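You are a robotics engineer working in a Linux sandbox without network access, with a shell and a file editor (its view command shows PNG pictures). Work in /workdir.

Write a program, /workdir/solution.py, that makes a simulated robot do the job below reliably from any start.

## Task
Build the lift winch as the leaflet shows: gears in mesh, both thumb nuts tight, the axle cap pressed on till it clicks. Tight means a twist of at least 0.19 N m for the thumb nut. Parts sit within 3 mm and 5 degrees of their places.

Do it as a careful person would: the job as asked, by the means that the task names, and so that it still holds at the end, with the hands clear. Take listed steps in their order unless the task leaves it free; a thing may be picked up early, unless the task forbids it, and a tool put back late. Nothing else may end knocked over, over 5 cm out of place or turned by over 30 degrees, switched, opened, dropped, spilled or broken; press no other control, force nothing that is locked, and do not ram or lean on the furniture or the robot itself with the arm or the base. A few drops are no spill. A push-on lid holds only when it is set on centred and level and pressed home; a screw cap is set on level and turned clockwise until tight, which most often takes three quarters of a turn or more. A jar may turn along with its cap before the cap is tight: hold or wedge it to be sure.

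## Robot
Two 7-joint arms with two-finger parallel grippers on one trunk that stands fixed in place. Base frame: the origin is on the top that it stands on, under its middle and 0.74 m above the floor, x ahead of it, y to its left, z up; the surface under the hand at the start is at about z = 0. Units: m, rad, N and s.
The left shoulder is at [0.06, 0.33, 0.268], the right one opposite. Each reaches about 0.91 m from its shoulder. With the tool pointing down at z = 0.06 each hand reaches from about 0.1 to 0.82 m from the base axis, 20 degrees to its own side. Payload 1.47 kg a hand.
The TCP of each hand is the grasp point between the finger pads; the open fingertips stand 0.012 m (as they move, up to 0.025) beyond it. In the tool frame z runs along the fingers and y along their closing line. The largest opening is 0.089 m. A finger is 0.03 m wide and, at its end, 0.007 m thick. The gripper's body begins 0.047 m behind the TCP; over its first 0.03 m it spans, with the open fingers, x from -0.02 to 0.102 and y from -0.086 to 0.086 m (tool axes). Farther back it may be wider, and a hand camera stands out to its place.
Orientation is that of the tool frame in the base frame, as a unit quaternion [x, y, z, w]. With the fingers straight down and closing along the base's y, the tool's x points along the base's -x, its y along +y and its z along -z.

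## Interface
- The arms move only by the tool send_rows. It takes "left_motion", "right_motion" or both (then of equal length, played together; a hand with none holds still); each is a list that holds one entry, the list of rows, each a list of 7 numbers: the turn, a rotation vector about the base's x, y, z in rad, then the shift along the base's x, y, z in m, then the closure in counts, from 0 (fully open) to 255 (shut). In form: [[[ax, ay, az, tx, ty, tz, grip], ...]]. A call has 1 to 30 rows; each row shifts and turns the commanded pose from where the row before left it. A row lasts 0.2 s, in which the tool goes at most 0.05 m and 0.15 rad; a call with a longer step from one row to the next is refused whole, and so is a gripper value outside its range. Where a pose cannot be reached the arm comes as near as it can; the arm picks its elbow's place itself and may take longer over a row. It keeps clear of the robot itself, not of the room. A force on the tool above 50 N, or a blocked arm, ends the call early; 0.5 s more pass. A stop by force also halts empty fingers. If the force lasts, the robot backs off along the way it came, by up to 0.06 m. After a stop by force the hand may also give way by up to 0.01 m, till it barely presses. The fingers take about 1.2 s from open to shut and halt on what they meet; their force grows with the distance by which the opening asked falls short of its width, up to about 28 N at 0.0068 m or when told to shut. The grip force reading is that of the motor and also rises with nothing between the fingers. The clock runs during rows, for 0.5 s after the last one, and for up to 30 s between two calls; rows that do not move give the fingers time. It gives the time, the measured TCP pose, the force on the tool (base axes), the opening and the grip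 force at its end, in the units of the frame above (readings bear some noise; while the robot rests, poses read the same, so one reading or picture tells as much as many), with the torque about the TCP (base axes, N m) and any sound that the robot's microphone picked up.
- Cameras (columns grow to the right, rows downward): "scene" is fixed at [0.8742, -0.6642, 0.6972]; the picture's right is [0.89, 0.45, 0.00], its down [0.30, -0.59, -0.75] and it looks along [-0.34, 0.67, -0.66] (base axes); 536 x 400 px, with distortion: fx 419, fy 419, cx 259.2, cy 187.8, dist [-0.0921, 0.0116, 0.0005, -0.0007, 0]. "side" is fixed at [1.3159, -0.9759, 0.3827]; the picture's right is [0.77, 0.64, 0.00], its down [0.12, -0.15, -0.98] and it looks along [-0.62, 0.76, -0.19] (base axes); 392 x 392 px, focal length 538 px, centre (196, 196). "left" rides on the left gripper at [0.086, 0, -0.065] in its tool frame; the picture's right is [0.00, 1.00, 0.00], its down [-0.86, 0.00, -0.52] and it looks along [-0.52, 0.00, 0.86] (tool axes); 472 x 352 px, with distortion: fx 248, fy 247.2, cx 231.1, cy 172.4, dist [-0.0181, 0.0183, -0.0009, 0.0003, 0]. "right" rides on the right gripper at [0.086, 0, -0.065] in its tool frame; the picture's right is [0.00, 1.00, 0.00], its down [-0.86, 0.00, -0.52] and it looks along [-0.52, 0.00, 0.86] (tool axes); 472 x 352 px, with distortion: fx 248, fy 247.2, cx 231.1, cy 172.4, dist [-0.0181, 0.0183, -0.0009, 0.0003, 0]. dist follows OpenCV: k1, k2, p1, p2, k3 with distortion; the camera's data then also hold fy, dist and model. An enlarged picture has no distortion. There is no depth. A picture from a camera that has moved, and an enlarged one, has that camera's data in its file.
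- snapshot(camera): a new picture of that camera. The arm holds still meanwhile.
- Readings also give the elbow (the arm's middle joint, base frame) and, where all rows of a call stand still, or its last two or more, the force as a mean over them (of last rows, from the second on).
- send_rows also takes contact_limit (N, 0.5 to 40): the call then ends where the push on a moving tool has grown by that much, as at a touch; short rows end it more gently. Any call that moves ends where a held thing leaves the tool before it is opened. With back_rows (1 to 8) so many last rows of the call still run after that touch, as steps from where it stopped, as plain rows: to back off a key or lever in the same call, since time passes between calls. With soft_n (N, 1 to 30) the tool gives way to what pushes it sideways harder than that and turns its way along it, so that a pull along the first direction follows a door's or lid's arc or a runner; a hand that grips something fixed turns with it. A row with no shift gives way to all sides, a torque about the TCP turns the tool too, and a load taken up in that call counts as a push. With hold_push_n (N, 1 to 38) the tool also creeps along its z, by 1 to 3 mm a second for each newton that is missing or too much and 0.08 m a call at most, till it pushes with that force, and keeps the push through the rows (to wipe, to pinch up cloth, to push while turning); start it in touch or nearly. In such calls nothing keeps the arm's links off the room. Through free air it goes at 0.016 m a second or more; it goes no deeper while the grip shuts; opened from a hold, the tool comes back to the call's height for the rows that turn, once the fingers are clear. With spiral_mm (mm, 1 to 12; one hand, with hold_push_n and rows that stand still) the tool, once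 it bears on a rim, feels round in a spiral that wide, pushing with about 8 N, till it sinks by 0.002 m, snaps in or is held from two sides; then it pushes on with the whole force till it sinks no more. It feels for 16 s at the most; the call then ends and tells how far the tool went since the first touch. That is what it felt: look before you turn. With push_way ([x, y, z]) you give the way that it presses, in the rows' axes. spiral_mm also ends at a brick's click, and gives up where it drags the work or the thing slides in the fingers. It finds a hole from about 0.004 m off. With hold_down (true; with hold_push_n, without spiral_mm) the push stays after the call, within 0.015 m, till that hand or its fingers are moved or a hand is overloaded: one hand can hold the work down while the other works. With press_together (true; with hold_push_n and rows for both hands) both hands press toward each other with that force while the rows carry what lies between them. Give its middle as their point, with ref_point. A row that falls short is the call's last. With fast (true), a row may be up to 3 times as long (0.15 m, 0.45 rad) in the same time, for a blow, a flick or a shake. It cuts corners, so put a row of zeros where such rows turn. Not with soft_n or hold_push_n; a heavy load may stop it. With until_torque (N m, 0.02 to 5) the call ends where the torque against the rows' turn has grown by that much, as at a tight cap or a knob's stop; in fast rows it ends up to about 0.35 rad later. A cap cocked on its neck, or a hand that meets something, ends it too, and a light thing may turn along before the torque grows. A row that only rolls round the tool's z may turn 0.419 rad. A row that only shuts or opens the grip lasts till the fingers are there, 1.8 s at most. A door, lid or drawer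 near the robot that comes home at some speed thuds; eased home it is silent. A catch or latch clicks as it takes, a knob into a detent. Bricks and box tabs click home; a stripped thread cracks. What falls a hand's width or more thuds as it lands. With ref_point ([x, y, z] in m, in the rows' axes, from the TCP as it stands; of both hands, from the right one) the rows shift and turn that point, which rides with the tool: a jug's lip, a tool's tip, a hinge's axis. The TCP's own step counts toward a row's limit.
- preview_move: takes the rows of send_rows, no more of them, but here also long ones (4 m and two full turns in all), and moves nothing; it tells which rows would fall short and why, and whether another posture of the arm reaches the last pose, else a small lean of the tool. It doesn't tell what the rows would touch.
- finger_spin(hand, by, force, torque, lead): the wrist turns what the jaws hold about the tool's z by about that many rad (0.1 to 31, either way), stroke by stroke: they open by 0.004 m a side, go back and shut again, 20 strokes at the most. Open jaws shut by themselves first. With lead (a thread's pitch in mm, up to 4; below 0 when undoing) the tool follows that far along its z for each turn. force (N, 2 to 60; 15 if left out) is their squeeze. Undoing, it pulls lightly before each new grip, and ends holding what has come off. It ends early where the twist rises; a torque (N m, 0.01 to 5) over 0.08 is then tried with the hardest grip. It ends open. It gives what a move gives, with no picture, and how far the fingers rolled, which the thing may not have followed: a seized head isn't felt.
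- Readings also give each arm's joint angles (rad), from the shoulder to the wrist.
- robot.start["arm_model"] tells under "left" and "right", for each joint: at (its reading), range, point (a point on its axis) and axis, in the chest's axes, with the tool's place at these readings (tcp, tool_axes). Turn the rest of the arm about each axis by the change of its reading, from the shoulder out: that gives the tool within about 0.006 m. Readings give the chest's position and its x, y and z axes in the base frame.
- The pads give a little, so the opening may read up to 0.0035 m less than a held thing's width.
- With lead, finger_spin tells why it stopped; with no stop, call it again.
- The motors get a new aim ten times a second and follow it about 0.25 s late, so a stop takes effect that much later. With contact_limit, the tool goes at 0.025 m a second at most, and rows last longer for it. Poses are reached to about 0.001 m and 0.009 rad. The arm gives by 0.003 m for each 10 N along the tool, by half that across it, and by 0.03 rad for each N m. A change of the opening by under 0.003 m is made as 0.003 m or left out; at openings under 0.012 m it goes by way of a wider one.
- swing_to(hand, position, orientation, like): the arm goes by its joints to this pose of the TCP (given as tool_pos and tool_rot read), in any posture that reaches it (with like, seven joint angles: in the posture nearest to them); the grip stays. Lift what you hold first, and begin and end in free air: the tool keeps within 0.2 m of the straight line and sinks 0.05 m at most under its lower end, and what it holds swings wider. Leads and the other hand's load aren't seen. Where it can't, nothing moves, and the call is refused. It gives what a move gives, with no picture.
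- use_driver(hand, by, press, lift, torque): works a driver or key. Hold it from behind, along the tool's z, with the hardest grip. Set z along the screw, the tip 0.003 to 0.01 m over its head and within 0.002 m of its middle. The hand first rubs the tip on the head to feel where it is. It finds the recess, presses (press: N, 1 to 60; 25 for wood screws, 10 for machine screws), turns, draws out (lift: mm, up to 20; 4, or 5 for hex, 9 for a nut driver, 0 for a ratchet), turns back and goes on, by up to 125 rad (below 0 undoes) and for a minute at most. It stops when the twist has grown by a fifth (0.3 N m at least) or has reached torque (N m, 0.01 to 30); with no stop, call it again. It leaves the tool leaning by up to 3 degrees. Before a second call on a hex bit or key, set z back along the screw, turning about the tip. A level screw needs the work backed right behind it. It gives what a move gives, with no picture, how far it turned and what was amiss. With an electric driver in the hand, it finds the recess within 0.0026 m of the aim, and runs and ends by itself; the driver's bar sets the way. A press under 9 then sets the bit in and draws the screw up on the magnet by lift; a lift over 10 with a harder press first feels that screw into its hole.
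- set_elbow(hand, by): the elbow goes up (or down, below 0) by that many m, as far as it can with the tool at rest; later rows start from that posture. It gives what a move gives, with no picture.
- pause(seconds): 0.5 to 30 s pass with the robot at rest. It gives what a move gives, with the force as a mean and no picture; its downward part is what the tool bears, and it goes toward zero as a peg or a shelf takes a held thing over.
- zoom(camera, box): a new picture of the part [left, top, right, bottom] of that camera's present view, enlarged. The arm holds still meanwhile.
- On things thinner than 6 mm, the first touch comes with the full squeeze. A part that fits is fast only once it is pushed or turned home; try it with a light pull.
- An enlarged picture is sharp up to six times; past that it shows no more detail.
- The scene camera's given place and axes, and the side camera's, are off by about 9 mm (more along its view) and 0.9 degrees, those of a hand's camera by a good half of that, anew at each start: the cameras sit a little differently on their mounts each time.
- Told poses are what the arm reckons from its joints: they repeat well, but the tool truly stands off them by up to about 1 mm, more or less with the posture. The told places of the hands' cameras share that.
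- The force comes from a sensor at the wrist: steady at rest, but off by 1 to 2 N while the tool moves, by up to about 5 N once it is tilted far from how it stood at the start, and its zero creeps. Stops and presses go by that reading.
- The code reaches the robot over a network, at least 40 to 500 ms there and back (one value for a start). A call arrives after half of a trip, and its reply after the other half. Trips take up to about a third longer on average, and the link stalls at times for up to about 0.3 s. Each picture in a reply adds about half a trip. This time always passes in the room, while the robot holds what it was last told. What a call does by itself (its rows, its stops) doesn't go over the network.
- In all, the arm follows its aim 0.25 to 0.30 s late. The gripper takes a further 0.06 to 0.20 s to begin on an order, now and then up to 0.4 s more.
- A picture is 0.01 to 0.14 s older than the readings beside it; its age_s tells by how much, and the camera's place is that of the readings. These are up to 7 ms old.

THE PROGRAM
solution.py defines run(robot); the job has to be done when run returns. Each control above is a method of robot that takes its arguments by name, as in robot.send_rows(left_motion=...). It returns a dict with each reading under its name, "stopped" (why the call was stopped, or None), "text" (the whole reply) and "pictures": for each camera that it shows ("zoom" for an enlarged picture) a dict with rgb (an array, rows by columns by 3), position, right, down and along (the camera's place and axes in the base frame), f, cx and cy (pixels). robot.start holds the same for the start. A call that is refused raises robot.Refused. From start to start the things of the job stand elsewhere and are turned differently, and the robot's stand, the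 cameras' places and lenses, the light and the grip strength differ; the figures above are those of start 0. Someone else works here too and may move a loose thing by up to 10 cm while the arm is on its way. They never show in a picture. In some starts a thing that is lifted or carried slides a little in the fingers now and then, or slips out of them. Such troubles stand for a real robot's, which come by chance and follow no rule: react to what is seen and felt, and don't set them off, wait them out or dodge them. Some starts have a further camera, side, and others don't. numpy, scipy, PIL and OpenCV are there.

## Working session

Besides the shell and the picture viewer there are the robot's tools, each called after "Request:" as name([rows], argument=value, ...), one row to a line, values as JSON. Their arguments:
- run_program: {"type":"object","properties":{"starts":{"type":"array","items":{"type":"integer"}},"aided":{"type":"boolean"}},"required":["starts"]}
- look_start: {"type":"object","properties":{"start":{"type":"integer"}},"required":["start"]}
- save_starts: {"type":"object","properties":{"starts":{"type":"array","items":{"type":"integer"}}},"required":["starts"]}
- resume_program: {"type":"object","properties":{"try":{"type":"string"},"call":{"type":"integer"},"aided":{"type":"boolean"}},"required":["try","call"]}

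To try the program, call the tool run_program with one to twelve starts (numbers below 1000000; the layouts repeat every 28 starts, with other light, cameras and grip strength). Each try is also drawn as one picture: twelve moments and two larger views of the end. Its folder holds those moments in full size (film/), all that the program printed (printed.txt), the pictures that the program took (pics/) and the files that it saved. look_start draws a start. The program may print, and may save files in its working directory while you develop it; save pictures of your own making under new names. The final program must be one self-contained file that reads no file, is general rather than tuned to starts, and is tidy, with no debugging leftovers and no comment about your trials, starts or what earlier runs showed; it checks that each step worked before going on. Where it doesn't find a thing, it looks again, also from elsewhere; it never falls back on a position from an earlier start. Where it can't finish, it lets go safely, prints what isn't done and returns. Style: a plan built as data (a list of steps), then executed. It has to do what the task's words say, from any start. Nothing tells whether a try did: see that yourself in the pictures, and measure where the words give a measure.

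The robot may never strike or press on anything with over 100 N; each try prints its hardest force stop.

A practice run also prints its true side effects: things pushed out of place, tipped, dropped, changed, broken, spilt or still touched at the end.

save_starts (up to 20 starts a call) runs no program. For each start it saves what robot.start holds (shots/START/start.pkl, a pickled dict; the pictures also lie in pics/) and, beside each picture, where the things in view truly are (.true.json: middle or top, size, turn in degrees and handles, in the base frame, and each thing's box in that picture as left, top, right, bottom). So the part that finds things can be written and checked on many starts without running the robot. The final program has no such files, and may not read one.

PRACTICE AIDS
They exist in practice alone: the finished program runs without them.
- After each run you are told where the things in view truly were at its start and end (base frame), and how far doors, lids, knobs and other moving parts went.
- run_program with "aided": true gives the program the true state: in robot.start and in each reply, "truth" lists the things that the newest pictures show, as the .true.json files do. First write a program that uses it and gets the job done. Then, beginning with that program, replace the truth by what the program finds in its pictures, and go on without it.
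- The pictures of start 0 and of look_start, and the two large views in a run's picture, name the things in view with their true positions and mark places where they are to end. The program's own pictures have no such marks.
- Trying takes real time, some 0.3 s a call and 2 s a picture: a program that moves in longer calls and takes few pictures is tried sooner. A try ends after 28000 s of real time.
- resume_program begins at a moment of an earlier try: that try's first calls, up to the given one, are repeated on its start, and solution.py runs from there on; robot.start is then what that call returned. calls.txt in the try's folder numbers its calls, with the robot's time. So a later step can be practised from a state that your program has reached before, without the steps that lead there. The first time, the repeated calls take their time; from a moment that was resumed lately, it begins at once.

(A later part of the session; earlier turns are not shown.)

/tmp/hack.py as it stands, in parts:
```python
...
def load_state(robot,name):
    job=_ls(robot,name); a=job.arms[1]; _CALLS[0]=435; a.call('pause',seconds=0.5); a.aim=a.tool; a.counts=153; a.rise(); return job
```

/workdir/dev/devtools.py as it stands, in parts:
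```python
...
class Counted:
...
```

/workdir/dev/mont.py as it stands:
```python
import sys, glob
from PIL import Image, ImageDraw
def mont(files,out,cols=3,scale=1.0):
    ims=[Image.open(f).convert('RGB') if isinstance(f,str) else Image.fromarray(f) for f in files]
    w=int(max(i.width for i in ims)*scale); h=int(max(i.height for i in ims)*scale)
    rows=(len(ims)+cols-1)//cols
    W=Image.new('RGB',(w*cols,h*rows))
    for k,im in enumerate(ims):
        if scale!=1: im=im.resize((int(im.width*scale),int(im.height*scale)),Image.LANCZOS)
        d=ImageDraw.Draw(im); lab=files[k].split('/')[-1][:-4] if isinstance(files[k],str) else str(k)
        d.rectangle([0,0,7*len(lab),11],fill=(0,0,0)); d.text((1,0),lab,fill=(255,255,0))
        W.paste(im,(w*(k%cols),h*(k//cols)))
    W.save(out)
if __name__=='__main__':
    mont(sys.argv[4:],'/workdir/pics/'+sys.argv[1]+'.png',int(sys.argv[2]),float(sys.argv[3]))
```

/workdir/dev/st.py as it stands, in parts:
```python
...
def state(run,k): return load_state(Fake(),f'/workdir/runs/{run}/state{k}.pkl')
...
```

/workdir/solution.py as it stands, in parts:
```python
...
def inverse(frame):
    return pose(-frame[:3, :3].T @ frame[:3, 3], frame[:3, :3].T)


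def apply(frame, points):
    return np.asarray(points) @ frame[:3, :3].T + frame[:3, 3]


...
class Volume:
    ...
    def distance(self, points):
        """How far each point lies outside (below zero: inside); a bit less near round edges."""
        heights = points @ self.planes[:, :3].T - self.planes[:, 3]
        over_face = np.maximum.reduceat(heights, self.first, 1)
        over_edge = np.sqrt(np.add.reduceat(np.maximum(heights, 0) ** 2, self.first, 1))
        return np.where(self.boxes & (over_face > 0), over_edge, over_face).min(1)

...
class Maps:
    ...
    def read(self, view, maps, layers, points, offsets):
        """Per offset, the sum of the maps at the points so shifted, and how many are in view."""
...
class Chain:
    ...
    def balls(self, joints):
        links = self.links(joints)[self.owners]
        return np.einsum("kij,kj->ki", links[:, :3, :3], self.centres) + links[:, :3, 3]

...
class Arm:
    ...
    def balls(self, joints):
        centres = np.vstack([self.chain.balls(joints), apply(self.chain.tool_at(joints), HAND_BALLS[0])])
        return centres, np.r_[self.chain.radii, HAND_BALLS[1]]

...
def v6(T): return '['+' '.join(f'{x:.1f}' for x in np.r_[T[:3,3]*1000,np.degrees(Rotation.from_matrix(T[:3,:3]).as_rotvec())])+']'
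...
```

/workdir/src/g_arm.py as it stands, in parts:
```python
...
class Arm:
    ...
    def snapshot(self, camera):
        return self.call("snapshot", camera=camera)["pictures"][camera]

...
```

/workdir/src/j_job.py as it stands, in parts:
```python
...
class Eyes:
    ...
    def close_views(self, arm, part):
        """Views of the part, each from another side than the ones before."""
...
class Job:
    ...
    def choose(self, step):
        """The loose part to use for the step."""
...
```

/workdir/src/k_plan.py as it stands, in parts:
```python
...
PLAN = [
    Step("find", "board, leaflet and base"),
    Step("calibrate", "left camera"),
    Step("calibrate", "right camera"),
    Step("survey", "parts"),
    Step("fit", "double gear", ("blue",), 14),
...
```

```bash
cd /workdir; sed -n 331,600p src/j_job.py; cat src/k_plan.py; cat dev/build.py dev/run_dev.py dev/devtools.py dev/st.py dev/ed.py dev/lg
```

```text
    # The steps of the plan

    def find(self, _):
        self.eyes.first_look()

    def calibrate(self, step):
        self.eyes.calibrate(next(arm for arm in self.arms if arm.hand in step.subject))

    def survey(self, _):
        self.eyes.survey()

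    def fit(self, step):
        """Bring the part onto its pins and down to its seat."""
        world, part, place = self.world, self.choose(step), step.place
        for shaft in (shaft for shaft in world.fitted() if shaft.name == step.square_of):
            self.eyes.read_turn(shaft)
            place = place @ turn("z", wrap(heading(shaft.seat[:3, 0]) - step.pointing, 90))
        for _ in range(5):
            arm = self.eyes.inspect(part)
            if step.is_met_by(part.kind, inverse(world.base.frame) @ part.frame):
                return self.book(part, step, inverse(world.base.frame) @ part.frame)
            sweep = (*step.wiggle, *heading((inverse(place) @ step.place)[:3, 0]) * np.array([0.5, 1]))
            transfer = self.plan(arm, lambda each: plan_transfer(each, part, world.base.frame @ place, sweep))
            if transfer:
                break
            self.relocate(arm, part)
        else:
            raise Trouble(f"the {part.name} cannot be brought into a pose to take it from")
        arm, seat = transfer.arm, inverse(world.base.frame) @ transfer.goal
        self.pick(part, transfer)
        self.thread(arm, step, seat)
        felt = self.bring_home(arm, step)
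        if felt and step.square_of:
            arm.twist(arm.aim @ arm.hold, wrap(step.pointing - heading(self.held_pose(arm)[:3, 0])), until_torque=0.2)
        reached = self.held_pose(arm)
        log("reached", felt, reached)
        self.let_go(arm)
        part.frame = world.base.frame @ step.place @ turn("z", heading(reached[:3, 0]) - step.pointing)
        self.eyes.sight_base(arm)
        seen, score = self.eyes.gauge(arm, part, inverse(world.base.frame) @ part.frame)
        if not (felt and score > 0.25 and step.is_met_by(part.kind, seen)):
            part.frame = world.base.frame @ seen
            self.eyes.inspect(part)
            seen = inverse(world.base.frame) @ part.frame
            if not step.is_met_by(part.kind, seen):
                raise Trouble(f"the {part.name} has not gone home")
        self.book(part, step, seen)

    def tighten(self, step):
        """Spin the nut down its stud till the twist rises."""
        nut = self.fitted_at(step)
        centred = [grasp for grasp in grasps(nut.kind, 0) if abs(grasp.tool[0, 3]) < 0.1 * MM]
        arm, stance = self.go_over(nut, step, min(centred, key=lambda grasp: grasp.cost))
        nut.seat = self.eyes.gauge(arm, nut, step.place)[0]
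        to_go = nut.seat[2, 3] - step.seat * MM
        for _ in range(8):
            goal = self.world.base.frame @ shift(z=max(0, to_go)) @ stance
            upright = tip_over(arm.tool[:3, 2], goal[:3, 2]) @ arm.tool
            arm.check(arm.glide_true(pose(goal[:3, 3], upright[:3, :3]), contact_limit=5))
            reply = arm.call("finger_spin", hand=arm.hand, by=12.5, force=20, torque=NUT_TORQUE, lead=NUT_PITCH / MM)
            arm.aim, stopped = arm.tool, reply["stopped"]
            to_go -= reply.get("fingers rolled", 0) / (2 * np.pi) * NUT_PITCH
            log("spun", stopped, to_go, reply.get("fingers rolled"), arm.force, arm.joints, inverse(self.world.base.frame @ stance) @ arm.tool, reply["text"][-200:])
            if stopped:
                break
        arm.set_fingers(arm.width + APPROACH_PLAY)
        arm.rise()
        self.eyes.sight_base(arm)
        seen, _ = self.eyes.gauge(arm, nut, step.place)
        if "torque" not in (stopped or "") or not step.is_met_by(nut.kind, seen):
            raise Trouble(f"the nut is not tight on the plate ({stopped})")
        self.book(nut, step, seen)

    def press(self, step):
        """Press the cap home with the shut fingers' tips."""
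        cap = self.fitted_at(step)
        tips = shift(z=cap.kind.height * MM) @ DOWN @ shift(z=-fingertip(0))
        arm, stance = self.go_over(cap, step, Grasp(np.eye(4), tips, 0, tuple(range(0, 360, 15)), 0))
        arm.set_fingers(0)
        arm.glide_true(self.world.base.frame @ stance, contact_limit=3)
        log("on cap", inverse(self.world.base.frame @ stance) @ arm.tool, arm.force)
        for force in (15, 28, 38, 38):
            sideways = (arm.force - arm.idle_force) * (1, 1, 0) * 0.2 * MM
            arm.follow([pose(sideways * share) @ arm.aim for share in np.linspace(0, 1, 15)], hold_push_n=force)
            log("pressed", force, inverse(self.world.base.frame @ stance) @ arm.tool, arm.force)
            if self.world.cap_clicked:
                break
        arm.rise()
        arm.set_fingers(50 * MM)
        self.eyes.sight_base(arm)
        seen, _ = self.eyes.gauge(arm, cap, step.place)
        if not (self.world.cap_clicked and step.is_met_by(cap.kind, seen)):
            raise Trouble("the cap has not clicked home")
        self.book(cap, step, seen)

    # Their parts

    def choose(self, step):
        """The loose part to use for the step."""
        parts = [part for part in self.world.loose() if part.name == step.subject]
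        if all(part.frame is None for part in parts):
            self.eyes.survey()
        parts = [part for part in parts if part.frame is not None]
        if not parts:
            raise Hopeless(f"the {step.subject} is nowhere to be seen")
        place = (self.world.base.frame @ step.place)[:3, 3]
        return min(parts, key=lambda part: np.linalg.norm(part.middle - place))

    def fitted_at(self, step):
        return min((part for part in self.world.fitted() if part.name == step.subject),
                   key=lambda part: np.linalg.norm((part.seat - step.place)[:3, 3]))

    def book(self, part, step, seen):
        part.seat = step.place @ turn("z", heading(seen[:3, 0]) - step.pointing)
        self.world.place_base(self.world.base.frame)

    def plan(self, arm, planner):
        """The planner's result for this arm, or for the other one if that is clearly better."""
        first = planner(arm)
        second = planner(arm.other) if first is None or first.cost > 2 else None
        return second if second and (first is None or second.cost < first.cost - 1) else first

    def relocate(self, arm, part):
        """Stand the part up on a clear spot, or else clear away what keeps the hand from it."""
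        transfer = self.plan(arm, lambda each: plan_handling(each, part))
        if transfer is None and self.world.bumps:
            return self.world.bumps.clear()
        if transfer is None:
            others = [other for other in self.world.loose() if other is not part and other.frame is not None]
            other = min(others, key=lambda other: np.linalg.norm(other.middle - part.middle), default=None)
            if other and np.linalg.norm(other.middle - part.middle) < other.shape.radius + 0.08:
                part, arm = other, self.eyes.inspect(other)
                transfer = self.plan(arm, lambda each: plan_handling(each, part))
        if transfer is None:
            raise Hopeless(f"the hands cannot get at the {part.name}")
        self.pick(part, transfer)
        self.set_down(transfer.arm)

    def pick(self, part, transfer):
        arm, tool, width = transfer.arm, transfer.pick, transfer.grasp.width
        log("plan", part.name, arm.hand, transfer.cost, width, transfer.grasp.tool, tool, transfer.goal)
        way, planned = way_out(tool), inverse(tool) @ part.frame
        arm.set_fingers(width + APPROACH_PLAY)
        arm.travel(arm.raised(tool, way), tool)
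        over = apply(part.frame, part.shape.corners)[:, 2].max() + 25 * MM - arm.lowest(tool)
        arm.check(arm.glide(pose(way * min(over, arm.lowest(arm.aim) - arm.lowest(tool)) / way[2]) @ tool, contact_limit=6))
        change = self.eyes.last_look(arm, part)
        part.frame, tool = change @ part.frame, change @ tool
        for rest in (6 * MM, 0):
            if arm.glide_true(pose(way * rest) @ tool, contact_limit=4):
                if (arm.tool - tool)[:3, 3] @ way > 2.5 * MM:
                    self.world.bumps.append(Thing("bump", under_fingers(arm.opening), "any", frame=arm.tool))
                    arm.check("a finger met something")
                arm.glide(pose(way * 0.7 * MM) @ arm.aim)
                break
        hold = inverse(arm.tool) @ part.frame
        hold[:3, :3], hold[1, 3] = planned[:3, :3], planned[1, 3]
        arm.width = width
        arm.set_fingers(0)
        log("gripped", part.name, arm.opening, width, inverse(tool) @ arm.tool, arm.force)
        if not width - 4.5 * MM < arm.opening < width + 2 * MM:
            arm.set_fingers(width + APPROACH_PLAY)
            raise Trouble(f"the fingers did not close on the {part.name}")
        arm.part, arm.hold, part.frame, part.not_at = part, hold, None, []
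        self.world.cap_clicked = False
        arm.check(arm.glide(pose(way * 25 * MM) @ arm.aim, contact_limit=12))
        arm.rise()

    def set_down(self, arm):
        self.eyes.sight_held_part(arm)
        tool = plan_landing(arm)
        if tool is None:
            raise Trouble(f"there is no place to set the {arm.part.name} down")
        log("landing", tool, tool @ arm.hold)
        self.world.clear_spots.sort(key=lambda spot: np.linalg.norm((spot - (tool @ arm.hold)[:3, 3])[:2]) < 0.03)
        arm.travel(arm.raised(tool, way_out(tool)), tool)
        arm.glide_true(pose(-way_out(tool) * 8 * MM) @ tool, contact_limit=3)
        log("landed", inverse(tool) @ arm.tool, arm.force)
        self.let_go(arm)

    def let_go(self, arm):
        arm.part.frame, arm.part = arm.tool @ arm.hold, None
        arm.set_fingers(arm.width + RELEASE_PLAY + MM)
        arm.rise()

    def go_over(self, part, step, grasp):
        """Bring a hand over a part on the base. Returns the arm and its stance against the base."""
        goal, options = self.world.base.frame @ step.place, []
        for arm in self.arms:
            cost, tool = best_stance(arm, part, goal, grasp, APPROACH_PLAY, np.inf)
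            options.append((cost + 0.5 * arm.is_parked() + 1.5 * (arm.hand == "left"), arm, tool))
        _, arm, tool = min(options, key=lambda option: option[0])
        if tool is None:
            raise Hopeless(f"the hands cannot get at the {part.name}")
        stance, arm.width = inverse(self.world.base.frame) @ tool, grasp.width
        arm.set_fingers(max(grasp.width + APPROACH_PLAY, 30 * MM))
        arm.travel(shift(z=12 * MM) @ arm.raised(tool), tool)
        self.eyes.sight_base(arm)
        return arm, stance

    def held_pose(self, arm):
        """The held part's pose against the base."""
        return inverse(self.world.base.frame) @ arm.tool @ arm.hold

    def height(self, arm):
        return self.held_pose(arm)[2, 3] / MM

    def over_seat(self, arm, seat, height):
        """The tool pose that has the held part over its seat, its underside at that height (mm)."""
        return self.world.base.frame @ shift(z=height * MM - seat[2, 3]) @ seat @ inverse(arm.hold)

    def lift(self, arm, by, **options):
        """Move the held part along its pin, by so many mm."""
        return arm.glide(pose(self.world.base.frame[:3, 2] * by * MM) @ arm.aim, **options)

    def thread(self, arm, step, seat):
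        """Hold the part over its pins and feel for its way onto them."""
        arm.travel(arm.raised(self.over_seat(arm, seat, step.top + 16)), self.over_seat(arm, seat, step.seat))
        arm.glide(self.over_seat(arm, seat, step.top + 16), contact_limit=4)
        self.eyes.sight_held_part(arm)
        self.eyes.sight_base(arm)
        final = self.over_seat(arm, seat, step.seat)
        if (slant(final) > 25 or arm.chain.solve(final, arm.joints) is None
                or self.world.room(gripper(arm.width + RELEASE_PLAY / 2), final) < -1.5 * MM):
            raise Trouble(f"the {arm.part.name} has slid too far in the fingers")
        meets = step.meets or step.top
        entry = min(8, 0.6 * (meets - step.seat))
        arm.glide_true(self.over_seat(arm, seat, step.top + 8), contact_limit=3)
        hunch = Hunch(self.over_seat(arm, seat, meets) @ arm.hold, arm.tool, step.holes)
        for touch in range(14):
            change = hunch.best()
            if not arm.glide_true(change @ self.over_seat(arm, seat, meets + 3), contact_limit=4):
                arm.glide_true(change @ self.over_seat(arm, seat, meets - entry - 3), contact_limit=5)
            log("touch", inverse(seat) @ inverse(self.world.base.frame) @ change @ self.world.base.frame @ seat, inverse(seat) @ self.held_pose(arm), self.height(arm), arm.force)
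            early = self.height(arm) - meets + 0.5
            if early < -entry:
                return
            hunch.missed(arm.tool @ arm.hold)
            self.lift(arm, 3)
            if touch == 0 and 2.5 < abs(early) < 9:
                arm.correct_depth(early * MM)
                hunch = Hunch(self.over_seat(arm, seat, meets) @ arm.hold, arm.tool, step.holes)
        raise Trouble(f"the {arm.part.name} does not find its pin")

    def bring_home(self, arm, step):
        """Slide the threaded part down, turning it where it is held up. Returns whether it got there."""
        for degrees in np.diff((0, 0, *step.wiggle)):
            if degrees:
                self.lift(arm, 3)
                arm.twist(arm.aim @ arm.hold, degrees)
            for limit in (6, 9, 12):
                self.lift(arm, step.seat - 5 - self.height(arm), contact_limit=limit)
                log("lowered", degrees, limit, self.held_pose(arm), arm.force)
                if self.height(arm) < step.seat + 3.5:
                    return True
                sideways = (arm.force - arm.idle_force) * (1, 1, 0)
                if np.linalg.norm(sideways) > 1.2:
                    arm.glide(pose(sideways * 0.2 * MM + unit(sideways) * 0.3 * MM) @ arm.aim)
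                elif step.wiggle:
                    break
        return False


# --------------------------------------------------------------------------------------
# The plan, in the leaflet's order
# --------------------------------------------------------------------------------------

PLAN = [
    Step("find", "board, leaflet and base"),
    Step("calibrate", "left camera"),
    Step("calibrate", "right camera"),
    Step("survey", "parts"),
    Step("fit", "double gear", ("blue",), 14),
    Step("fit", "brass collar", ("red",), 14),
    Step("fit", "drive pinion", ("yellow",), 14, wiggle=(15, -8, 8)),
    Step("fit", "drum gear", ("red",), 26, wiggle=(7.5, -4, 4)),
    Step("fit", "string drum", ("red",), 36, meets=64, wiggle=(15, 30, 45, 37, 22, 7, -7, -15, -22, -30, -37)),
    Step("fit", "white spacer", ("blue",), 36),
    Step("fit", "black pillar", ("front stud",), 14),
    Step("fit", "black pillar", ("back stud",), 14),
    Step("fit", "top plate", tuple(PINS), 65, meets=86.4, holes=(-85, 85)),
    Step("fit", "thumb nut", ("front stud",), 79.6),
    Step("tighten", "thumb nut", ("front stud",), 73),
    Step("fit", "thumb nut", ("back stud",), 79.6),
    Step("tighten", "thumb nut", ("back stud",), 73),
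    Step("fit", "winch crank", ("yellow",), 75, meets=87, holes=(-7, 7), pointing=-90, square_of="drive pinion"),
    Step("fit", "axle cap", ("yellow",), 90),
    Step("press", "axle cap", ("yellow",), 88),
]


def run(robot):
    job = Job(robot)
    left_to_do = list(itertools.dropwhile(job.carry_out, PLAN))
    job.withdraw()
    print("Not done: " + "; ".join(map(str, left_to_do)) if left_to_do else "The winch is built.")
import glob,sys
src=''.join(open(f).read() for f in sorted(glob.glob('/workdir/src/*.py')))
tail=open('/workdir/dev/devtools.py').read()+open('/workdir/dev/'+sys.argv[1]).read()
for a in sys.argv[2:]: tail+='\n'+a+'\n'
compile(src+tail,'solution.py','exec')
open('/workdir/solution.py','w').write(src+tail)
RESUME=None; LAST=99; SKIP=()
def run(robot):
    robot=Counted(robot)
    if RESUME:
        job=load_state(robot,f'/workdir/runs/{RESUME[0]}/state{RESUME[1]}.pkl'); first=RESUME[1]
    else:
        _START[0]=dict(robot.start); job=Job(robot); first=0
    _JOB[0]=job
    for k,step in enumerate(PLAN):
        if k<first or k>LAST or k in SKIP: continue
        save_state(job,f'state{k}.pkl'); log('=====',k,step)
        if not job.carry_out(step): print('Not done from',k,step); break
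    else: print('done')
    save_state(job,'state99.pkl')
    job.withdraw()
    import resource
    print('real',round(_tm.time()-_T0),'MB',resource.getrusage(0).ru_maxrss//1000)
# dev-only helpers, appended to the sources by build.py
import pickle as _pk, time as _tm, os as _os
np.set_printoptions(precision=2,suppress=True,linewidth=200)
_N=[0]; _JOB=[None]; _T0=_tm.time()
def v6(T): return '['+' '.join(f'{x:.1f}' for x in np.r_[T[:3,3]*1000,np.degrees(Rotation.from_matrix(T[:3,:3]).as_rotvec())])+']'
def _overlay(view,items):
    im=view.rgb.copy()
    for k,it in enumerate(items):
        if it[1] is None: continue
        _,px,_=seen_edges(it[0],it[1],view,it[2] if len(it)>2 else ())
        for p in px: cv2.circle(im,(int(p[0]*16),int(p[1]*16)),12,[(0,255,0),(255,0,255),(0,255,255)][k%3],-1,cv2.LINE_AA,4)
    return im
def log(*a,views=(),items=()):
    out=[]
    for x in a:
        if isinstance(x,np.ndarray) and x.shape==(4,4): out.append(v6(x))
        elif isinstance(x,(float,np.floating)): out.append(f'{x:.4g}')
        else: out.append(str(x).replace('\n',' | '))
    if views:
        _os.makedirs('dbg',exist_ok=True); _N[0]+=1
        for k,v in enumerate(views): cv2.imwrite(f'dbg/{_N[0]:03d}_{k}_{str(a[0]).replace(" ","_")}.jpg',_overlay(v,items)[...,::-1],[1,88])
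        out.append(f'#{_N[0]}')
        _pk.dump(dict(a=[x for x in a if isinstance(x,(str,float,np.ndarray))],items=[it[1] for it in items],views=[dict(rgb=cv2.imencode('.jpg',v.rgb,[1,97])[1],f=v.f,centre=v.centre,pose=v.pose,blinds=[(b.pieces,f) for b,f in v.blinds]) for v in views],
            arms=[(m.tool,m.opening,m.hold,m.part and m.part.name) for m in _JOB[0].arms] if _JOB[0] else None),open(f'dbg/{_N[0]:03d}.pkl','wb'))
    j=_JOB[0]
    with open('log.txt','a') as f: print(f'{j.readings["time"]:.0f}s c{_CALLS[0]}' if j else '',*out,file=f)
_CALLS=[0]
class Counted:
    def __init__(s,r): s._r=r; s.start=r.start; s.Refused=r.Refused
    def __getattr__(s,k):
        f=getattr(s._r,k)
        def g(**kw):
            _CALLS[0]+=1
            return f(**kw)
        return g
def seed_truth(job,truth):
    w=job.world; used=[]
    for t in truth:
        F=pose(t['centre'])@turn('z',t['yaw'])
        if t['name']=='winch leaflet': w.leaflet.frame=pose((*t['centre'][:2],0))@turn('z',t['yaw']-90)@shift(x=.0965)
        elif t['name']=='winch project board': w.board.frame=pose((*t['centre'][:2],0))@turn('z',t['yaw']-90)
        elif t['name']=='winch base': w.base.frame=F@shift(z=-.049)
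        else:
            p=[p for p in w.parts if p.name==t['name'] and p not in used][0]; used.append(p)
            p.frame=F@pose(-p.shape.bulk.middle)
    w.tub.frame=np.eye(4); w.tub.shape=Shape([prism(oblong(0,327,-650,-420),0,86)],spacing=50)
def save_state(job,name):
    w=job.world
    _pk.dump(dict(things=[(t.frame,t.seat) for t in [w.base,w.board,w.leaflet,w.tub,*w.parts]],tub=w.tub.shape and w.tub.shape.pieces,spots=w.clear_spots,
        arms=[(a.camera.correction,a.mount,a.counts,a.aim,a.width) for a in job.arms],calls=_CALLS[0],start=_START[0],readings={k:v for k,v in job.readings.items() if k!='pictures'}),open(name,'wb'))
_START=[None]
def load_state(robot,name):
    S=_pk.load(open(name,'rb')); _START[0]=S['start']; _CALLS[0]=S['calls']
    now=robot.start; robot.start=S['start']
    job=Job(robot); job.readings.update(S['readings']); w=job.world
    for t,(f,s) in zip([w.base,w.board,w.leaflet,w.tub,*w.parts],S['things']): t.frame,t.seat=f,s
    w.tub.shape=S['tub'] and Shape(S['tub'],spacing=50); w.clear_spots=S['spots']
    for a,(c,m,n,aim,wd) in zip(job.arms,S['arms']): a.camera.correction,a.mount,a.counts,a.aim,a.width=c,m,n,aim,wd
    return job
from lib import *
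_l=log
exec(open('/workdir/dev/devtools.py').read()); log=_l
import time,sys
class Fake:
    Refused=Exception; start=None
def state(run,k): return load_state(Fake(),f'/workdir/runs/{run}/state{k}.pkl')
def dbg(run,n):
    D=pickle.load(open(f'/workdir/runs/{run}/dbg/{n:03d}.pkl','rb')); out=[]
    for d in D['views']:
        v=View.__new__(View); v.camera=Camera(); v.blinds=[(Volume(p),f) for p,f in d['blinds']]; v.f=d['f']; v.centre=d['centre']
        v.rgb=cv2.imdecode(d['rgb'],1); v.told=d['pose']; v.size=np.array(v.rgb.shape[1::-1]); v.cache={}; out.append(v)
    D['views']=out; return D
def sub(f,a,b):
    f='/workdir/src/'+f; s=open(f).read(); assert s.count(a)==1,(f,a,s.count(a)); open(f,'w').write(s.replace(a,b))
def between(f,a,b,new):
    f='/workdir/src/'+f; s=open(f).read(); i=s.index(a); j=s.index(b,i) if b else len(s); open(f,'w').write(s[:i]+new+s[j:])
#!/bin/bash
sed 's/-0\.0\([] ]\)/0\1/g; s/\([[ ]\)0\.0\([] ]\)/\10\2/g; s/\([[ ]\)0\.0\([] ]\)/\10\2/g' /workdir/runs/$1/log.txt | cut -c1-${2:-220}
```

```bash
cd /workdir; dev/lg 027_start9 200 | awk '{t=$1+0} t>=330 && t<=540' ; ls runs/027_start9; ls runs/027_start9/film; sed -n 255,310p runs/027_start9/calls.txt | cut -c1-200
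```

```text
330s c210 gripped string drum 0.0392 0.04 [0.2 -0.1 0 0.2 -0.1 -0.1] [ 0.1 -0.1  0.1]
338s c215 in hand 0.7394 [-0.8 -0.3 -0.1 0 0.2 -0.4] 0.742 [-0.7 -0.3 -0.1 0 0.2 -0.3] #33
338s c216 base 0.7025 [0.1 0 0.2 0 0 -0.1] #34
343s c219 touch [0 -0.1 0 0 0 0] [0.7 0 16.5 0.1 -0.1 0] 52.52 [-0.2 -0.3 -0.3]
344s c220 lowered 0 6 [36.2 0.1 35.1 0.2 0 75.0] [-0.2 -0.6  0.7]
344s c220 reached True [36.2 0.1 35.1 0.2 0 75.0]
347s c223 base 0.6167 [-0.2 -0.1 0 0 0 0.1] #35
347s c224 gauged string drum 0.681 [36.3 0.2 35.7 0 0 74.8] #36
347s c224 ===== 9 fit: white spacer (blue)
354s c229 candidates [(0, np.float32(0.68)), (0, np.float32(0.72)), (0, np.float32(0.74))]
354s c229 inspected white spacer left 0.7365 [443.0 282.3 -0.2 0 0 96.9] [443.2 282.5 -1.5 -0.2 0.2 -1.2] #37
354s c229 plan white spacer left 0.7235 0.014 [4.0 0 30.5 0 180.0 0] [443.6 286.3 30.3 -117.9 136.0 0] [439.4 -109.3 48.0 0.1 0.1 57.4]
362s c233 last look 0.693 [0.2 -0.1 0 0 0 0] #38
367s c236 gripped white spacer 0.0137 0.014 [-0.2 -0.5 -0.1 0 -0.2 0.1] [-0.3  0.1 -0.1]
374s c241 in hand 0.5351 [-0.6 -0.2 0.2 0 0.9 0.2] 0.536 [-0.9 -0.2 0.5 0 0.9 0.2] #39
374s c242 base 0.5863 [-0.8 1.2 -0.7 0 0 0.1] #40
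378s c245 touch [0.1 0 0 0 0 0] [-0.3 0.6 25.1 0.1 -0.4 -0.2] 61.14 [ 0.2  0.  -0.1]
380s c246 lowered 0 6 [0.4 0 35.8 0.7 0.1 179.8] [-0.4  0.2  0.2]
380s c246 reached True [0.4 0 35.8 0.7 0.1 179.8]
383s c249 base 0.6263 [0.2 -0.1 -0.2 0 0 0] #41
383s c250 gauged white spacer 0.6323 [-0.1 0.1 35.0 0 0 -179.3] #42
383s c250 ===== 10 fit: black pillar (front stud)
392s c254 candidates [(0, np.float32(0.78)), (0, np.float32(0.79)), (0, np.float32(0.79))]
392s c254 inspected black pillar left 0.7909 [476.3 74.2 11.9 0 0 -0.8] [476.6 74.6 12.6 -0.5 0.1 -6.1] #43
392s c254 plan black pillar left 8.663e-06 0.018 [0 0 54.5 0 180.0 0] [476.3 74.2 66.4 -142.1 110.5 0] [486.4 -37.8 25.1 0 0.1 -107.6]
402s c258 last look 0.717 [-0.1 0 -0.1 0 0 0] #44
407s c261 gripped black pillar 0.0181 0.018 [0 0 -0.3 -0.4 0.3 -0.1] [-0.6  0.   0.1]
414s c266 in hand 0.7018 [-1.1 -0.3 0.4 0 -0.5 1.8] 0.7132 [-2.3 -0.4 1.3 0 0 1.4] #45
414s c267 base 0.5563 [0.4 0.1 0.5 0 0 -0.1] #46
418s c270 touch [0 0.1 0 0 0 0] [-0.3 -0.2 61.7 0.1 0.2 0.2] 75.68 [-0.4 -0.1 -0.1]
422s c271 lowered 0 6 [-85.5 0.3 14.2 0 0.3 15.2] [-0.9  0.5  0.4]
422s c271 reached True [-85.5 0.3 14.2 0 0.3 15.2]
425s c274 base 0.5658 [-0.2 -0.2 -0.3 0 0 0] #47
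425s c275 gauged black pillar 0.5501 [-85.0 0.1 15.2 0 0 20.3] #48
425s c275 ===== 11 fit: black pillar (back stud)
433s c279 candidates [(0, np.float32(0.81)), (0, np.float32(0.79)), (0, np.float32(0.8))]
433s c279 inspected black pillar left 0.8089 [378.1 202.0 11.7 0 0 12.5] [378.6 202.8 12.9 0.1 0.3 -0.6] #49
433s c279 plan black pillar left 0.1098 0.018 [0 0 54.5 0 180.0 0] [378.1 202.0 66.2 -86.6 157.8 0] [394.7 -181.1 25.3 0.1 -0.1 162.4]
443s c283 last look 0.6889 [0.2 0.2 0 0 0 0] #50
448s c286 gripped black pillar 0.0178 0.018 [-0.4 0 -0.1 0 0.3 -0.1] [-0.7  0.4 -0.2]
457s c291 in hand 0.7383 [-0.8 0.4 0.2 0 0 -2.0] 0.7365 [-1.1 0.4 0.5 0 0.1 -1.3] #51
457s c292 base 0.5504 [0.7 0.5 0.4 0 0 -0.1] #52
461s c295 touch [0 0.1 0 0 0 0] [0 -0.5 59.8 -0.1 0 -0.1] 73.79 [-1.1  0.2 -0.5]
462s c296 lowered 0 6 [84.5 0.5 72.1 -0.1 0.1 -75.1] [-0.6  0.4 -0.2]
463s c297 lowered 0 9 [84.7 0.7 71.9 -0.1 0.1 -75.1] [-0.7  0.3 -0.4]
466s c298 lowered 0 12 [85.4 0 13.3 0 0.1 -75.1] [-3.3  3.7  6.9]
466s c298 reached True [85.4 0 13.3 0 0.1 -75.1]
470s c301 base 0.5566 [-0.2 -0.1 0 0 0 0] #53
470s c302 gauged black pillar 0.5552 [85.1 -0.1 13.4 0 0 -74.2] #54
470s c302 ===== 12 fit: top plate (front stud, yellow, blue, red, back stud)
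477s c306 candidates [(18, np.float32(0.0)), (15, np.float32(0.16))]
482s c308 candidates [(17, np.float32(0.0)), (10, np.float32(0.15))]
488s c310 candidates [(18, np.float32(0.0)), (30, np.float32(0.16))]
488s c310 inspected top plate left 0.001347 [295.5 47.9 2.3 -14.3 14.6 -100.0] [295.5 47.9 2.1 -14.6 17.4 -99.1] #55
488s c310 TROUBLE the top plate is not where it was seen
526s c354 fixture winch base 0.4125 [-0.5 -1.2 -0.1 0 0 0]
526s c354 fixture project board 0.3854 [0 -0.2 -0.1 0 0 -0.1]
526s c354 fixture leaflet 0.04044 [-15.9 5.7 0 0 0 -1.0]
526s c354 fixture far leaflet 0.4343 [-40.4 37.8 0 0 0 6.3]
526s c354 kept winch crank 0.4115 [0.4 -0.2 -0.2 0 -0.3 -0.4]
526s c354 kept thumb nut 0.3923 [-0.5 -0.2 0.3 -1.2 0.9 0.8]
526s c354 kept thumb nut 0.4376 [-0.3 0.5 0.4 4.0 -0.3 2.2]
526s c354 kept axle cap 0.4059 [-0.1 0 -0.1 1.1 0.2 -3.8]
526s c354 search top plate True 0.567 [599.9 -68.3 20.3 -0.5 -0.7 89.9]
526s c354 surveyed #56
536s c358 candidates [(0, np.float32(0.85)), (0, np.float32(0.85)), (0, np.float32(0.85))]
536s c358 inspected top plate right 0.8503 [599.5 -68.9 20.7 0 0 89.9] [599.9 -68.3 20.3 -0.5 -0.7 89.9] #57
536s c358 plan top plate right 1.501 0.03 [0 0 26.1 0 180.0 0] [599.5 -68.9 46.8 -127.2 127.4 0] [439.9 -109.1 76.6 -0.1 0.1 -122.6]
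calls.txt
dbg
film
film.png
log.txt
pics
printed.txt
solution.py
state0.pkl
state1.pkl
state10.pkl
state11.pkl
state12.pkl
state13.pkl
state15.pkl
state17.pkl
state18.pkl
state19.pkl
state2.pkl
state3.pkl
state4.pkl
state5.pkl
state6.pkl
state7.pkl
state8.pkl
state9.pkl
state99.pkl
00_0s.png
01_30s.png
02_53s.png
03_95s.png
04_142s.png
05_215s.png
06_275s.png
07_375s.png
08_526s.png
09_684s.png
10_762s.png
11_848s.png
255 394.5 s send_rows
256 399.3 s swing_to
257 401.7 s send_rows
258 401.9 s zoom
259 404.3 s send_rows
260 405.4 s send_rows
261 406.9 s send_rows
262 408.6 s send_rows
263 410.1 s send_rows
264 412.9 s swing_to
265 414.3 s send_rows
266 414.4 s zoom
267 414.7 s zoom
268 415.8 s send_rows
269 416.8 s send_rows
270 418.0 s send_rows
271 421.6 s send_rows
272 423.3 s send_rows
273 424.6 s send_rows
274 424.8 s zoom
275 425.0 s zoom
276 427.2 s swing_to
277 427.4 s zoom
278 433.2 s swing_to
279 433.4 s zoom
280 435.6 s send_rows
281 440.6 s swing_to
282 443.0 s send_rows
283 443.1 s zoom
284 445.5 s send_rows
285 446.4 s send_rows
286 447.7 s send_rows
287 449.4 s send_rows
288 451.0 s send_rows
289 455.5 s swing_to
290 456.9 s send_rows
291 457.0 s zoom
292 457.3 s zoom
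293 458.4 s send_rows
294 459.3 s send_rows
295 460.6 s send_rows
296 461.9 s send_rows
297 463.1 s send_rows
298 466.3 s send_rows
299 468.0 s send_rows
300 469.5 s send_rows
301 469.7 s zoom
302 469.9 s zoom
303 475.4 s swing_to
304 475.5 s zoom
305 477.2 s swing_to
306 477.3 s zoom
307 482.0 s swing_to
308 482.1 s zoom
309 487.9 s swing_to
310 488.1 s zoom
```

```bash
cd /workdir; cat dev/lib.py | head -80
```

```text
import glob as _g
for _f in sorted(_g.glob('/workdir/src/*.py')):
    exec(compile(open(_f).read(),_f,'exec'))
import pickle
def log(*a,**k): pass
np.set_printoptions(precision=4,suppress=True,linewidth=160)
from mont import mont
def overlay(view,items,up=2,crop=None):
    im=cv2.resize(view.rgb,None,fx=up,fy=up,interpolation=cv2.INTER_CUBIC)
    for k,it in enumerate(items):
        shape,frame=it[:2]
        _,px,_=seen_edges(shape,frame,view,it[2] if len(it)>2 else ())
        for p in (px+0.5)*up-0.5: cv2.circle(im,(int(p[0]*16),int(p[1]*16)),16,[(0,255,0),(255,0,255),(0,255,255)][k%3],-1,cv2.LINE_AA,4)
    return im
def vec6(T): return np.r_[T[:3,3]*1000,np.degrees(Rotation.from_matrix(T[:3,:3]).as_rotvec())]
def tune(build,params,groups,names=None,rounds=3,span=(2.0,0.8,0.3),reach=(1.5,.7,.5),camera=None,leeway=(20,30)):
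    """groups: list of [frame, views]; scans each parameter for the best edge support"""
    def score(sh,tol):
        t=[]
        for g in groups:
            for v in g[1]:
                m=Matches(sh,g[0],v,tol*2.5*MM,())
                if len(m.points): t.append(m.errors(g[0],max(tol*MM*m.scale,.8))[1])
        return np.concatenate(t).mean()
    for r in range(rounds):
        for g in groups: g[0],s=fit(build(**params),g[0],g[1],reach,camera=camera,leeway=leeway)
        for k in names or params:
            xs=params[k]+np.linspace(-1,1,9)*span[r]
            ss=np.array([score(build(**{**params,k:x}),max(span[r]/3,.2)) for x in xs])
            i=ss.argmax(); w=np.maximum(ss-(ss.max()-0.3*(ss.max()-ss.min())),0)+1e-12*(np.arange(9)==4)
            params[k]=float((xs*w).sum()/w.sum())
        print({k:round(v,2) for k,v in params.items()},round(s,3),flush=True)
    return params
TT=pickle.load(open('/workdir/truth.pkl','rb'))
def truth(n,name): return [t for t in TT[n] if t['name']==name]
def logdir(n): return f'/workdir/runs/{"008" if n==6 else "009"}_start{n}'
SETS=[0,2,3,4,5,6,8,9,10,11,12,13]
def load(n,calibrated=True):
    import os
    L=pickle.load(open(logdir(n)+'/log.pkl','rb'))
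    cams={h:Camera() for h in('left','right')}
    P=[l for l in L if l['tag']=='pano']
    pan=[View(stitch([l['pic'] for l in P[i:i+6]]),cams[P[i]['cam']]) for i in range(0,len(P),6)]
    cal={h:[View(l['pic'],cams[h]) for l in L if l['tag']=='cal' and l['cam']==h] for h in cams}
    f=f'/workdir/dev/cal{n}.pkl'
    if calibrated:
        c=pickle.load(open(f,'rb'))
        for h in cams: cams[h].correction=c[h]
    return cams,pan,cal
def pic(run,k,cam=None):
    import json,glob
    f=glob.glob(f'/workdir/runs/{run}/pics/{k:03d}_*.png')[0]
    d=json.load(open(f[:-4]+'.json')); d['rgb']=cv2.imread(f)[...,::-1].copy()
    return d
```

```bash
cd /workdir; cp solution.py dev/solution_dev_027.py; cat > dev/t_leaf.py <<'E'
exec(open('/workdir/dev/st.py').read())
for k in (10,11,12):
    j=state('027_start9',k); w=j.world; a=j.arms[1]
    print(k,'leaflet',v6(w.leaflet.frame),'joints',a.joints,'elbow',j.readings['left_elbow'])
    c,r=a.chain.balls(a.joints),a.chain.radii
    print((w.leaflet.shape.bulk.distance(apply(inverse(w.leaflet.frame),c))-r)*1000)
    b=j.arms[0]; c,r=b.chain.balls(b.joints),b.chain.radii
    print((w.leaflet.shape.bulk.distance(apply(inverse(w.leaflet.frame),c))-r)*1000)
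E
cd dev; export OMP_NUM_THREADS=1 OPENBLAS_NUM_THREADS=1; python t_leaf.py; cat ../runs/027_start9/pics/30[2-6]*.json 2>/dev/null | head -40; ls ../runs/027_start9/pics | tail -150 | head -30
```

```text
10 leaflet [290.7 -71.8 0.0 0.0 -0.0 -10.3] joints [ 0.81  0.44  0.06  1.67 -0.05  1.04 -1.51] elbow [0.176, 0.203, 0.511]
[134.63 122.79 129.32 140.01 175.56 206.94 208.87 220.27 246.2  236.39 235.9  244.9  259.5  242.66 270.67 307.35]
[ 26.29  72.34 125.35 154.67 215.51 316.31 302.64 295.76 355.38 353.84 363.29 380.43 404.96 391.06 417.91 453.71]
11 leaflet [290.7 -71.8 0.0 0.0 -0.0 -10.3] joints [ 0.66  0.38  0.06  1.75 -0.02  1.01 -2.42] elbow [0.183, 0.23, 0.5198]
[122.13 114.01 126.72 146.96 186.93 216.51 223.37 238.91 255.99 248.27 251.64 264.72 281.6  269.53 297.36 335.12]
[ 26.29  72.34 125.35 154.67 215.51 316.31 302.64 295.76 355.38 353.84 363.29 380.43 404.96 391.06 417.91 453.71]
12 leaflet [290.7 -71.8 0.0 0.0 -0.0 -10.3] joints [ 1.    0.54 -0.01  1.51  0.01  1.09  1.43] elbow [0.1669, 0.1651, 0.4921]
[150.05 132.66 130.4  127.45 156.   186.67 186.2  193.85 229.28 219.41 217.72 224.85 238.32 219.63 244.68 282.05]
[ 26.14  72.22 125.26 154.61 215.46 316.3  302.62 295.73 355.41 353.9  363.37 380.53 405.07 391.18 418.05 453.84]
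{"position": [0.4009, -0.0351, 0.2332], "right": [0.0422, 0.9992, -0.0007], "down": [0.8561, -0.0359, 0.5156], "along": [0.5152, -0.0224, -0.8568], "f": 493.1, "cx": 238.2, "cy": 110.6, "age_s": 0.026}{"position": [0.4008, -0.0351, 0.2334], "right": [0.0422, 0.9992, -0.0007], "down": [0.8561, -0.0359, 0.5156], "along": [0.5152, -0.0224, -0.8568], "f": 380.8, "cx": 357.6, "cy": 266.1, "age_s": 0.031}369_zoom.json
369_zoom.png
370_zoom.json
370_zoom.png
371_zoom.json
371_zoom.png
372_zoom.json
372_zoom.png
373_zoom.json
373_zoom.png
374_zoom.json
374_zoom.png
377_zoom.json
377_zoom.png
378_zoom.json
378_zoom.png
379_zoom.json
379_zoom.png
380_zoom.json
380_zoom.png
381_zoom.json
381_zoom.png
382_zoom.json
382_zoom.png
384_zoom.json
384_zoom.png
385_zoom.json
385_zoom.png
386_zoom.json
386_zoom.png
```

```bash
cd /workdir; cat > dev/x_leaf.py <<'E'
def run(robot):
    raw=robot; robot=Counted(robot)
    job=load_state(robot,'/workdir/runs/027_start9/state12.pkl'); _JOB[0]=job
    def show(tag):
        r=raw.snapshot(camera='scene')
        print(tag,r['time'],[(np.round(t['centre'],4).tolist(),round(t['yaw'],1)) for t in r['truth'] if 'leaflet' in t['name']],r['left_joint angles'],r['left_tool_pos'])
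    show('begin')
    a=job.arms[1]; part=job.choose(PLAN[12])
    old=a.swing
    def swing(g,j):
        old(g,j); show('swung')
    a.swing=swing
    for v in itertools.islice(job.eyes.close_views(a,part),3): pass
E
python dev/build.py x_leaf.py
```

```text
(no output)
```

Request:
resume_program(try="027_start9", call=302, aided=true)

```text
start 9: the program crashed; ended at 470 s after 1 calls; force stops 0; side effects: none; picture: runs/028_start9/film.png
truly, at the start (base frame, m): winch base middle [0.44, -0.11, 0.061], turned -123.0 degrees; double gear middle [0.45, -0.277, 0.023], turned 147.0 degrees; drive pinion middle [0.472, -0.358, 0.049], turned -129.0 degrees; brass collar middle [0.682, -0.155, 0.007], turned 89.0 degrees; drum gear middle [0.354, -0.331, 0.015], turned -58.0 degrees; string drum middle [0.549, -0.423, 0.014], turned -123.0 degrees; white spacer middle [0.443, 0.282, 0.014], turned -41.0 degrees; black pillar middle [0.476, 0.074, 0.038], turned 60.0 degrees; black pillar middle [0.378, 0.202, 0.038], turned 4.0 degrees; top plate middle [0.6, -0.07, 0.025], turned 90.0 degrees; winch crank middle [0.655, -0.274, 0.029], turned -120.0 degrees; thumb nut middle [0.688, -0.055, 0.006], turned -148.0 degrees; thumb nut middle [0.367, 0.159, 0.011], turned -156.0 degrees; axle cap middle [0.612, 0.07, 0.019], turned 78.0 degrees; winch project board middle [0.525, -0.07, 0.011], turned 90.0 degrees; winch leaflet middle [0.198, -0.047, 0.133], turned 80.0 degrees
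truly, at the end (base frame, m): winch base middle [0.44, -0.11, 0.061], turned -123.0 degrees; double gear middle [0.44, -0.109, 0.037], turned 171.0 degrees; drive pinion middle [0.46, -0.079, 0.063], turned -79.0 degrees; brass collar middle [0.421, -0.141, 0.032], turned 37.0 degrees; drum gear middle [0.421, -0.14, 0.047], turned 3.0 degrees; string drum middle [0.421, -0.14, 0.062], turned -171.0 degrees; white spacer middle [0.44, -0.11, 0.062], turned -78.0 degrees; black pillar middle [0.486, -0.038, 0.052], turned -45.0 degrees; black pillar middle [0.395, -0.181, 0.052], turned 150.0 degrees; top plate middle [0.6, -0.07, 0.025], turned 90.0 degrees; winch crank middle [0.655, -0.274, 0.029], turned -120.0 degrees; thumb nut middle [0.688, -0.055, 0.006], turned -148.0 degrees; thumb nut middle [0.367, 0.159, 0.011], turned -157.0 degrees; axle cap middle [0.612, 0.07, 0.019], turned 78.0 degrees; winch project board middle [0.525, -0.07, 0.011], turned 90.0 degrees; winch leaflet middle [0.198, -0.047, 0.133], turned 80.0 degrees
Traceback (most recent call last):
  File "solution.py", line 2229, in run
    show('begin')
    ~~~~^^^^^^^^^
  File "solution.py", line 2228, in show
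    print(tag,r['time'],[(np.round(t['centre'],4).tolist(),round(t['yaw'],1)) for t in r['truth'] if 'leaflet' in t['name']],r['left_joint angles'],r['left_tool_pos'])
              ~^^^^^^^^
KeyError: 'time'
```

```bash
cd /workdir; sed -i "s/print(tag,r\['time'\],/print(tag,/; s/r\['left_joint angles'\],r\['left_tool_pos'\]/job.readings['left_joint angles'],job.readings['left_tool_pos'],job.readings['left_ft_force']/" dev/x_leaf.py; python dev/build.py x_leaf.py
```

```text
(no output)
```

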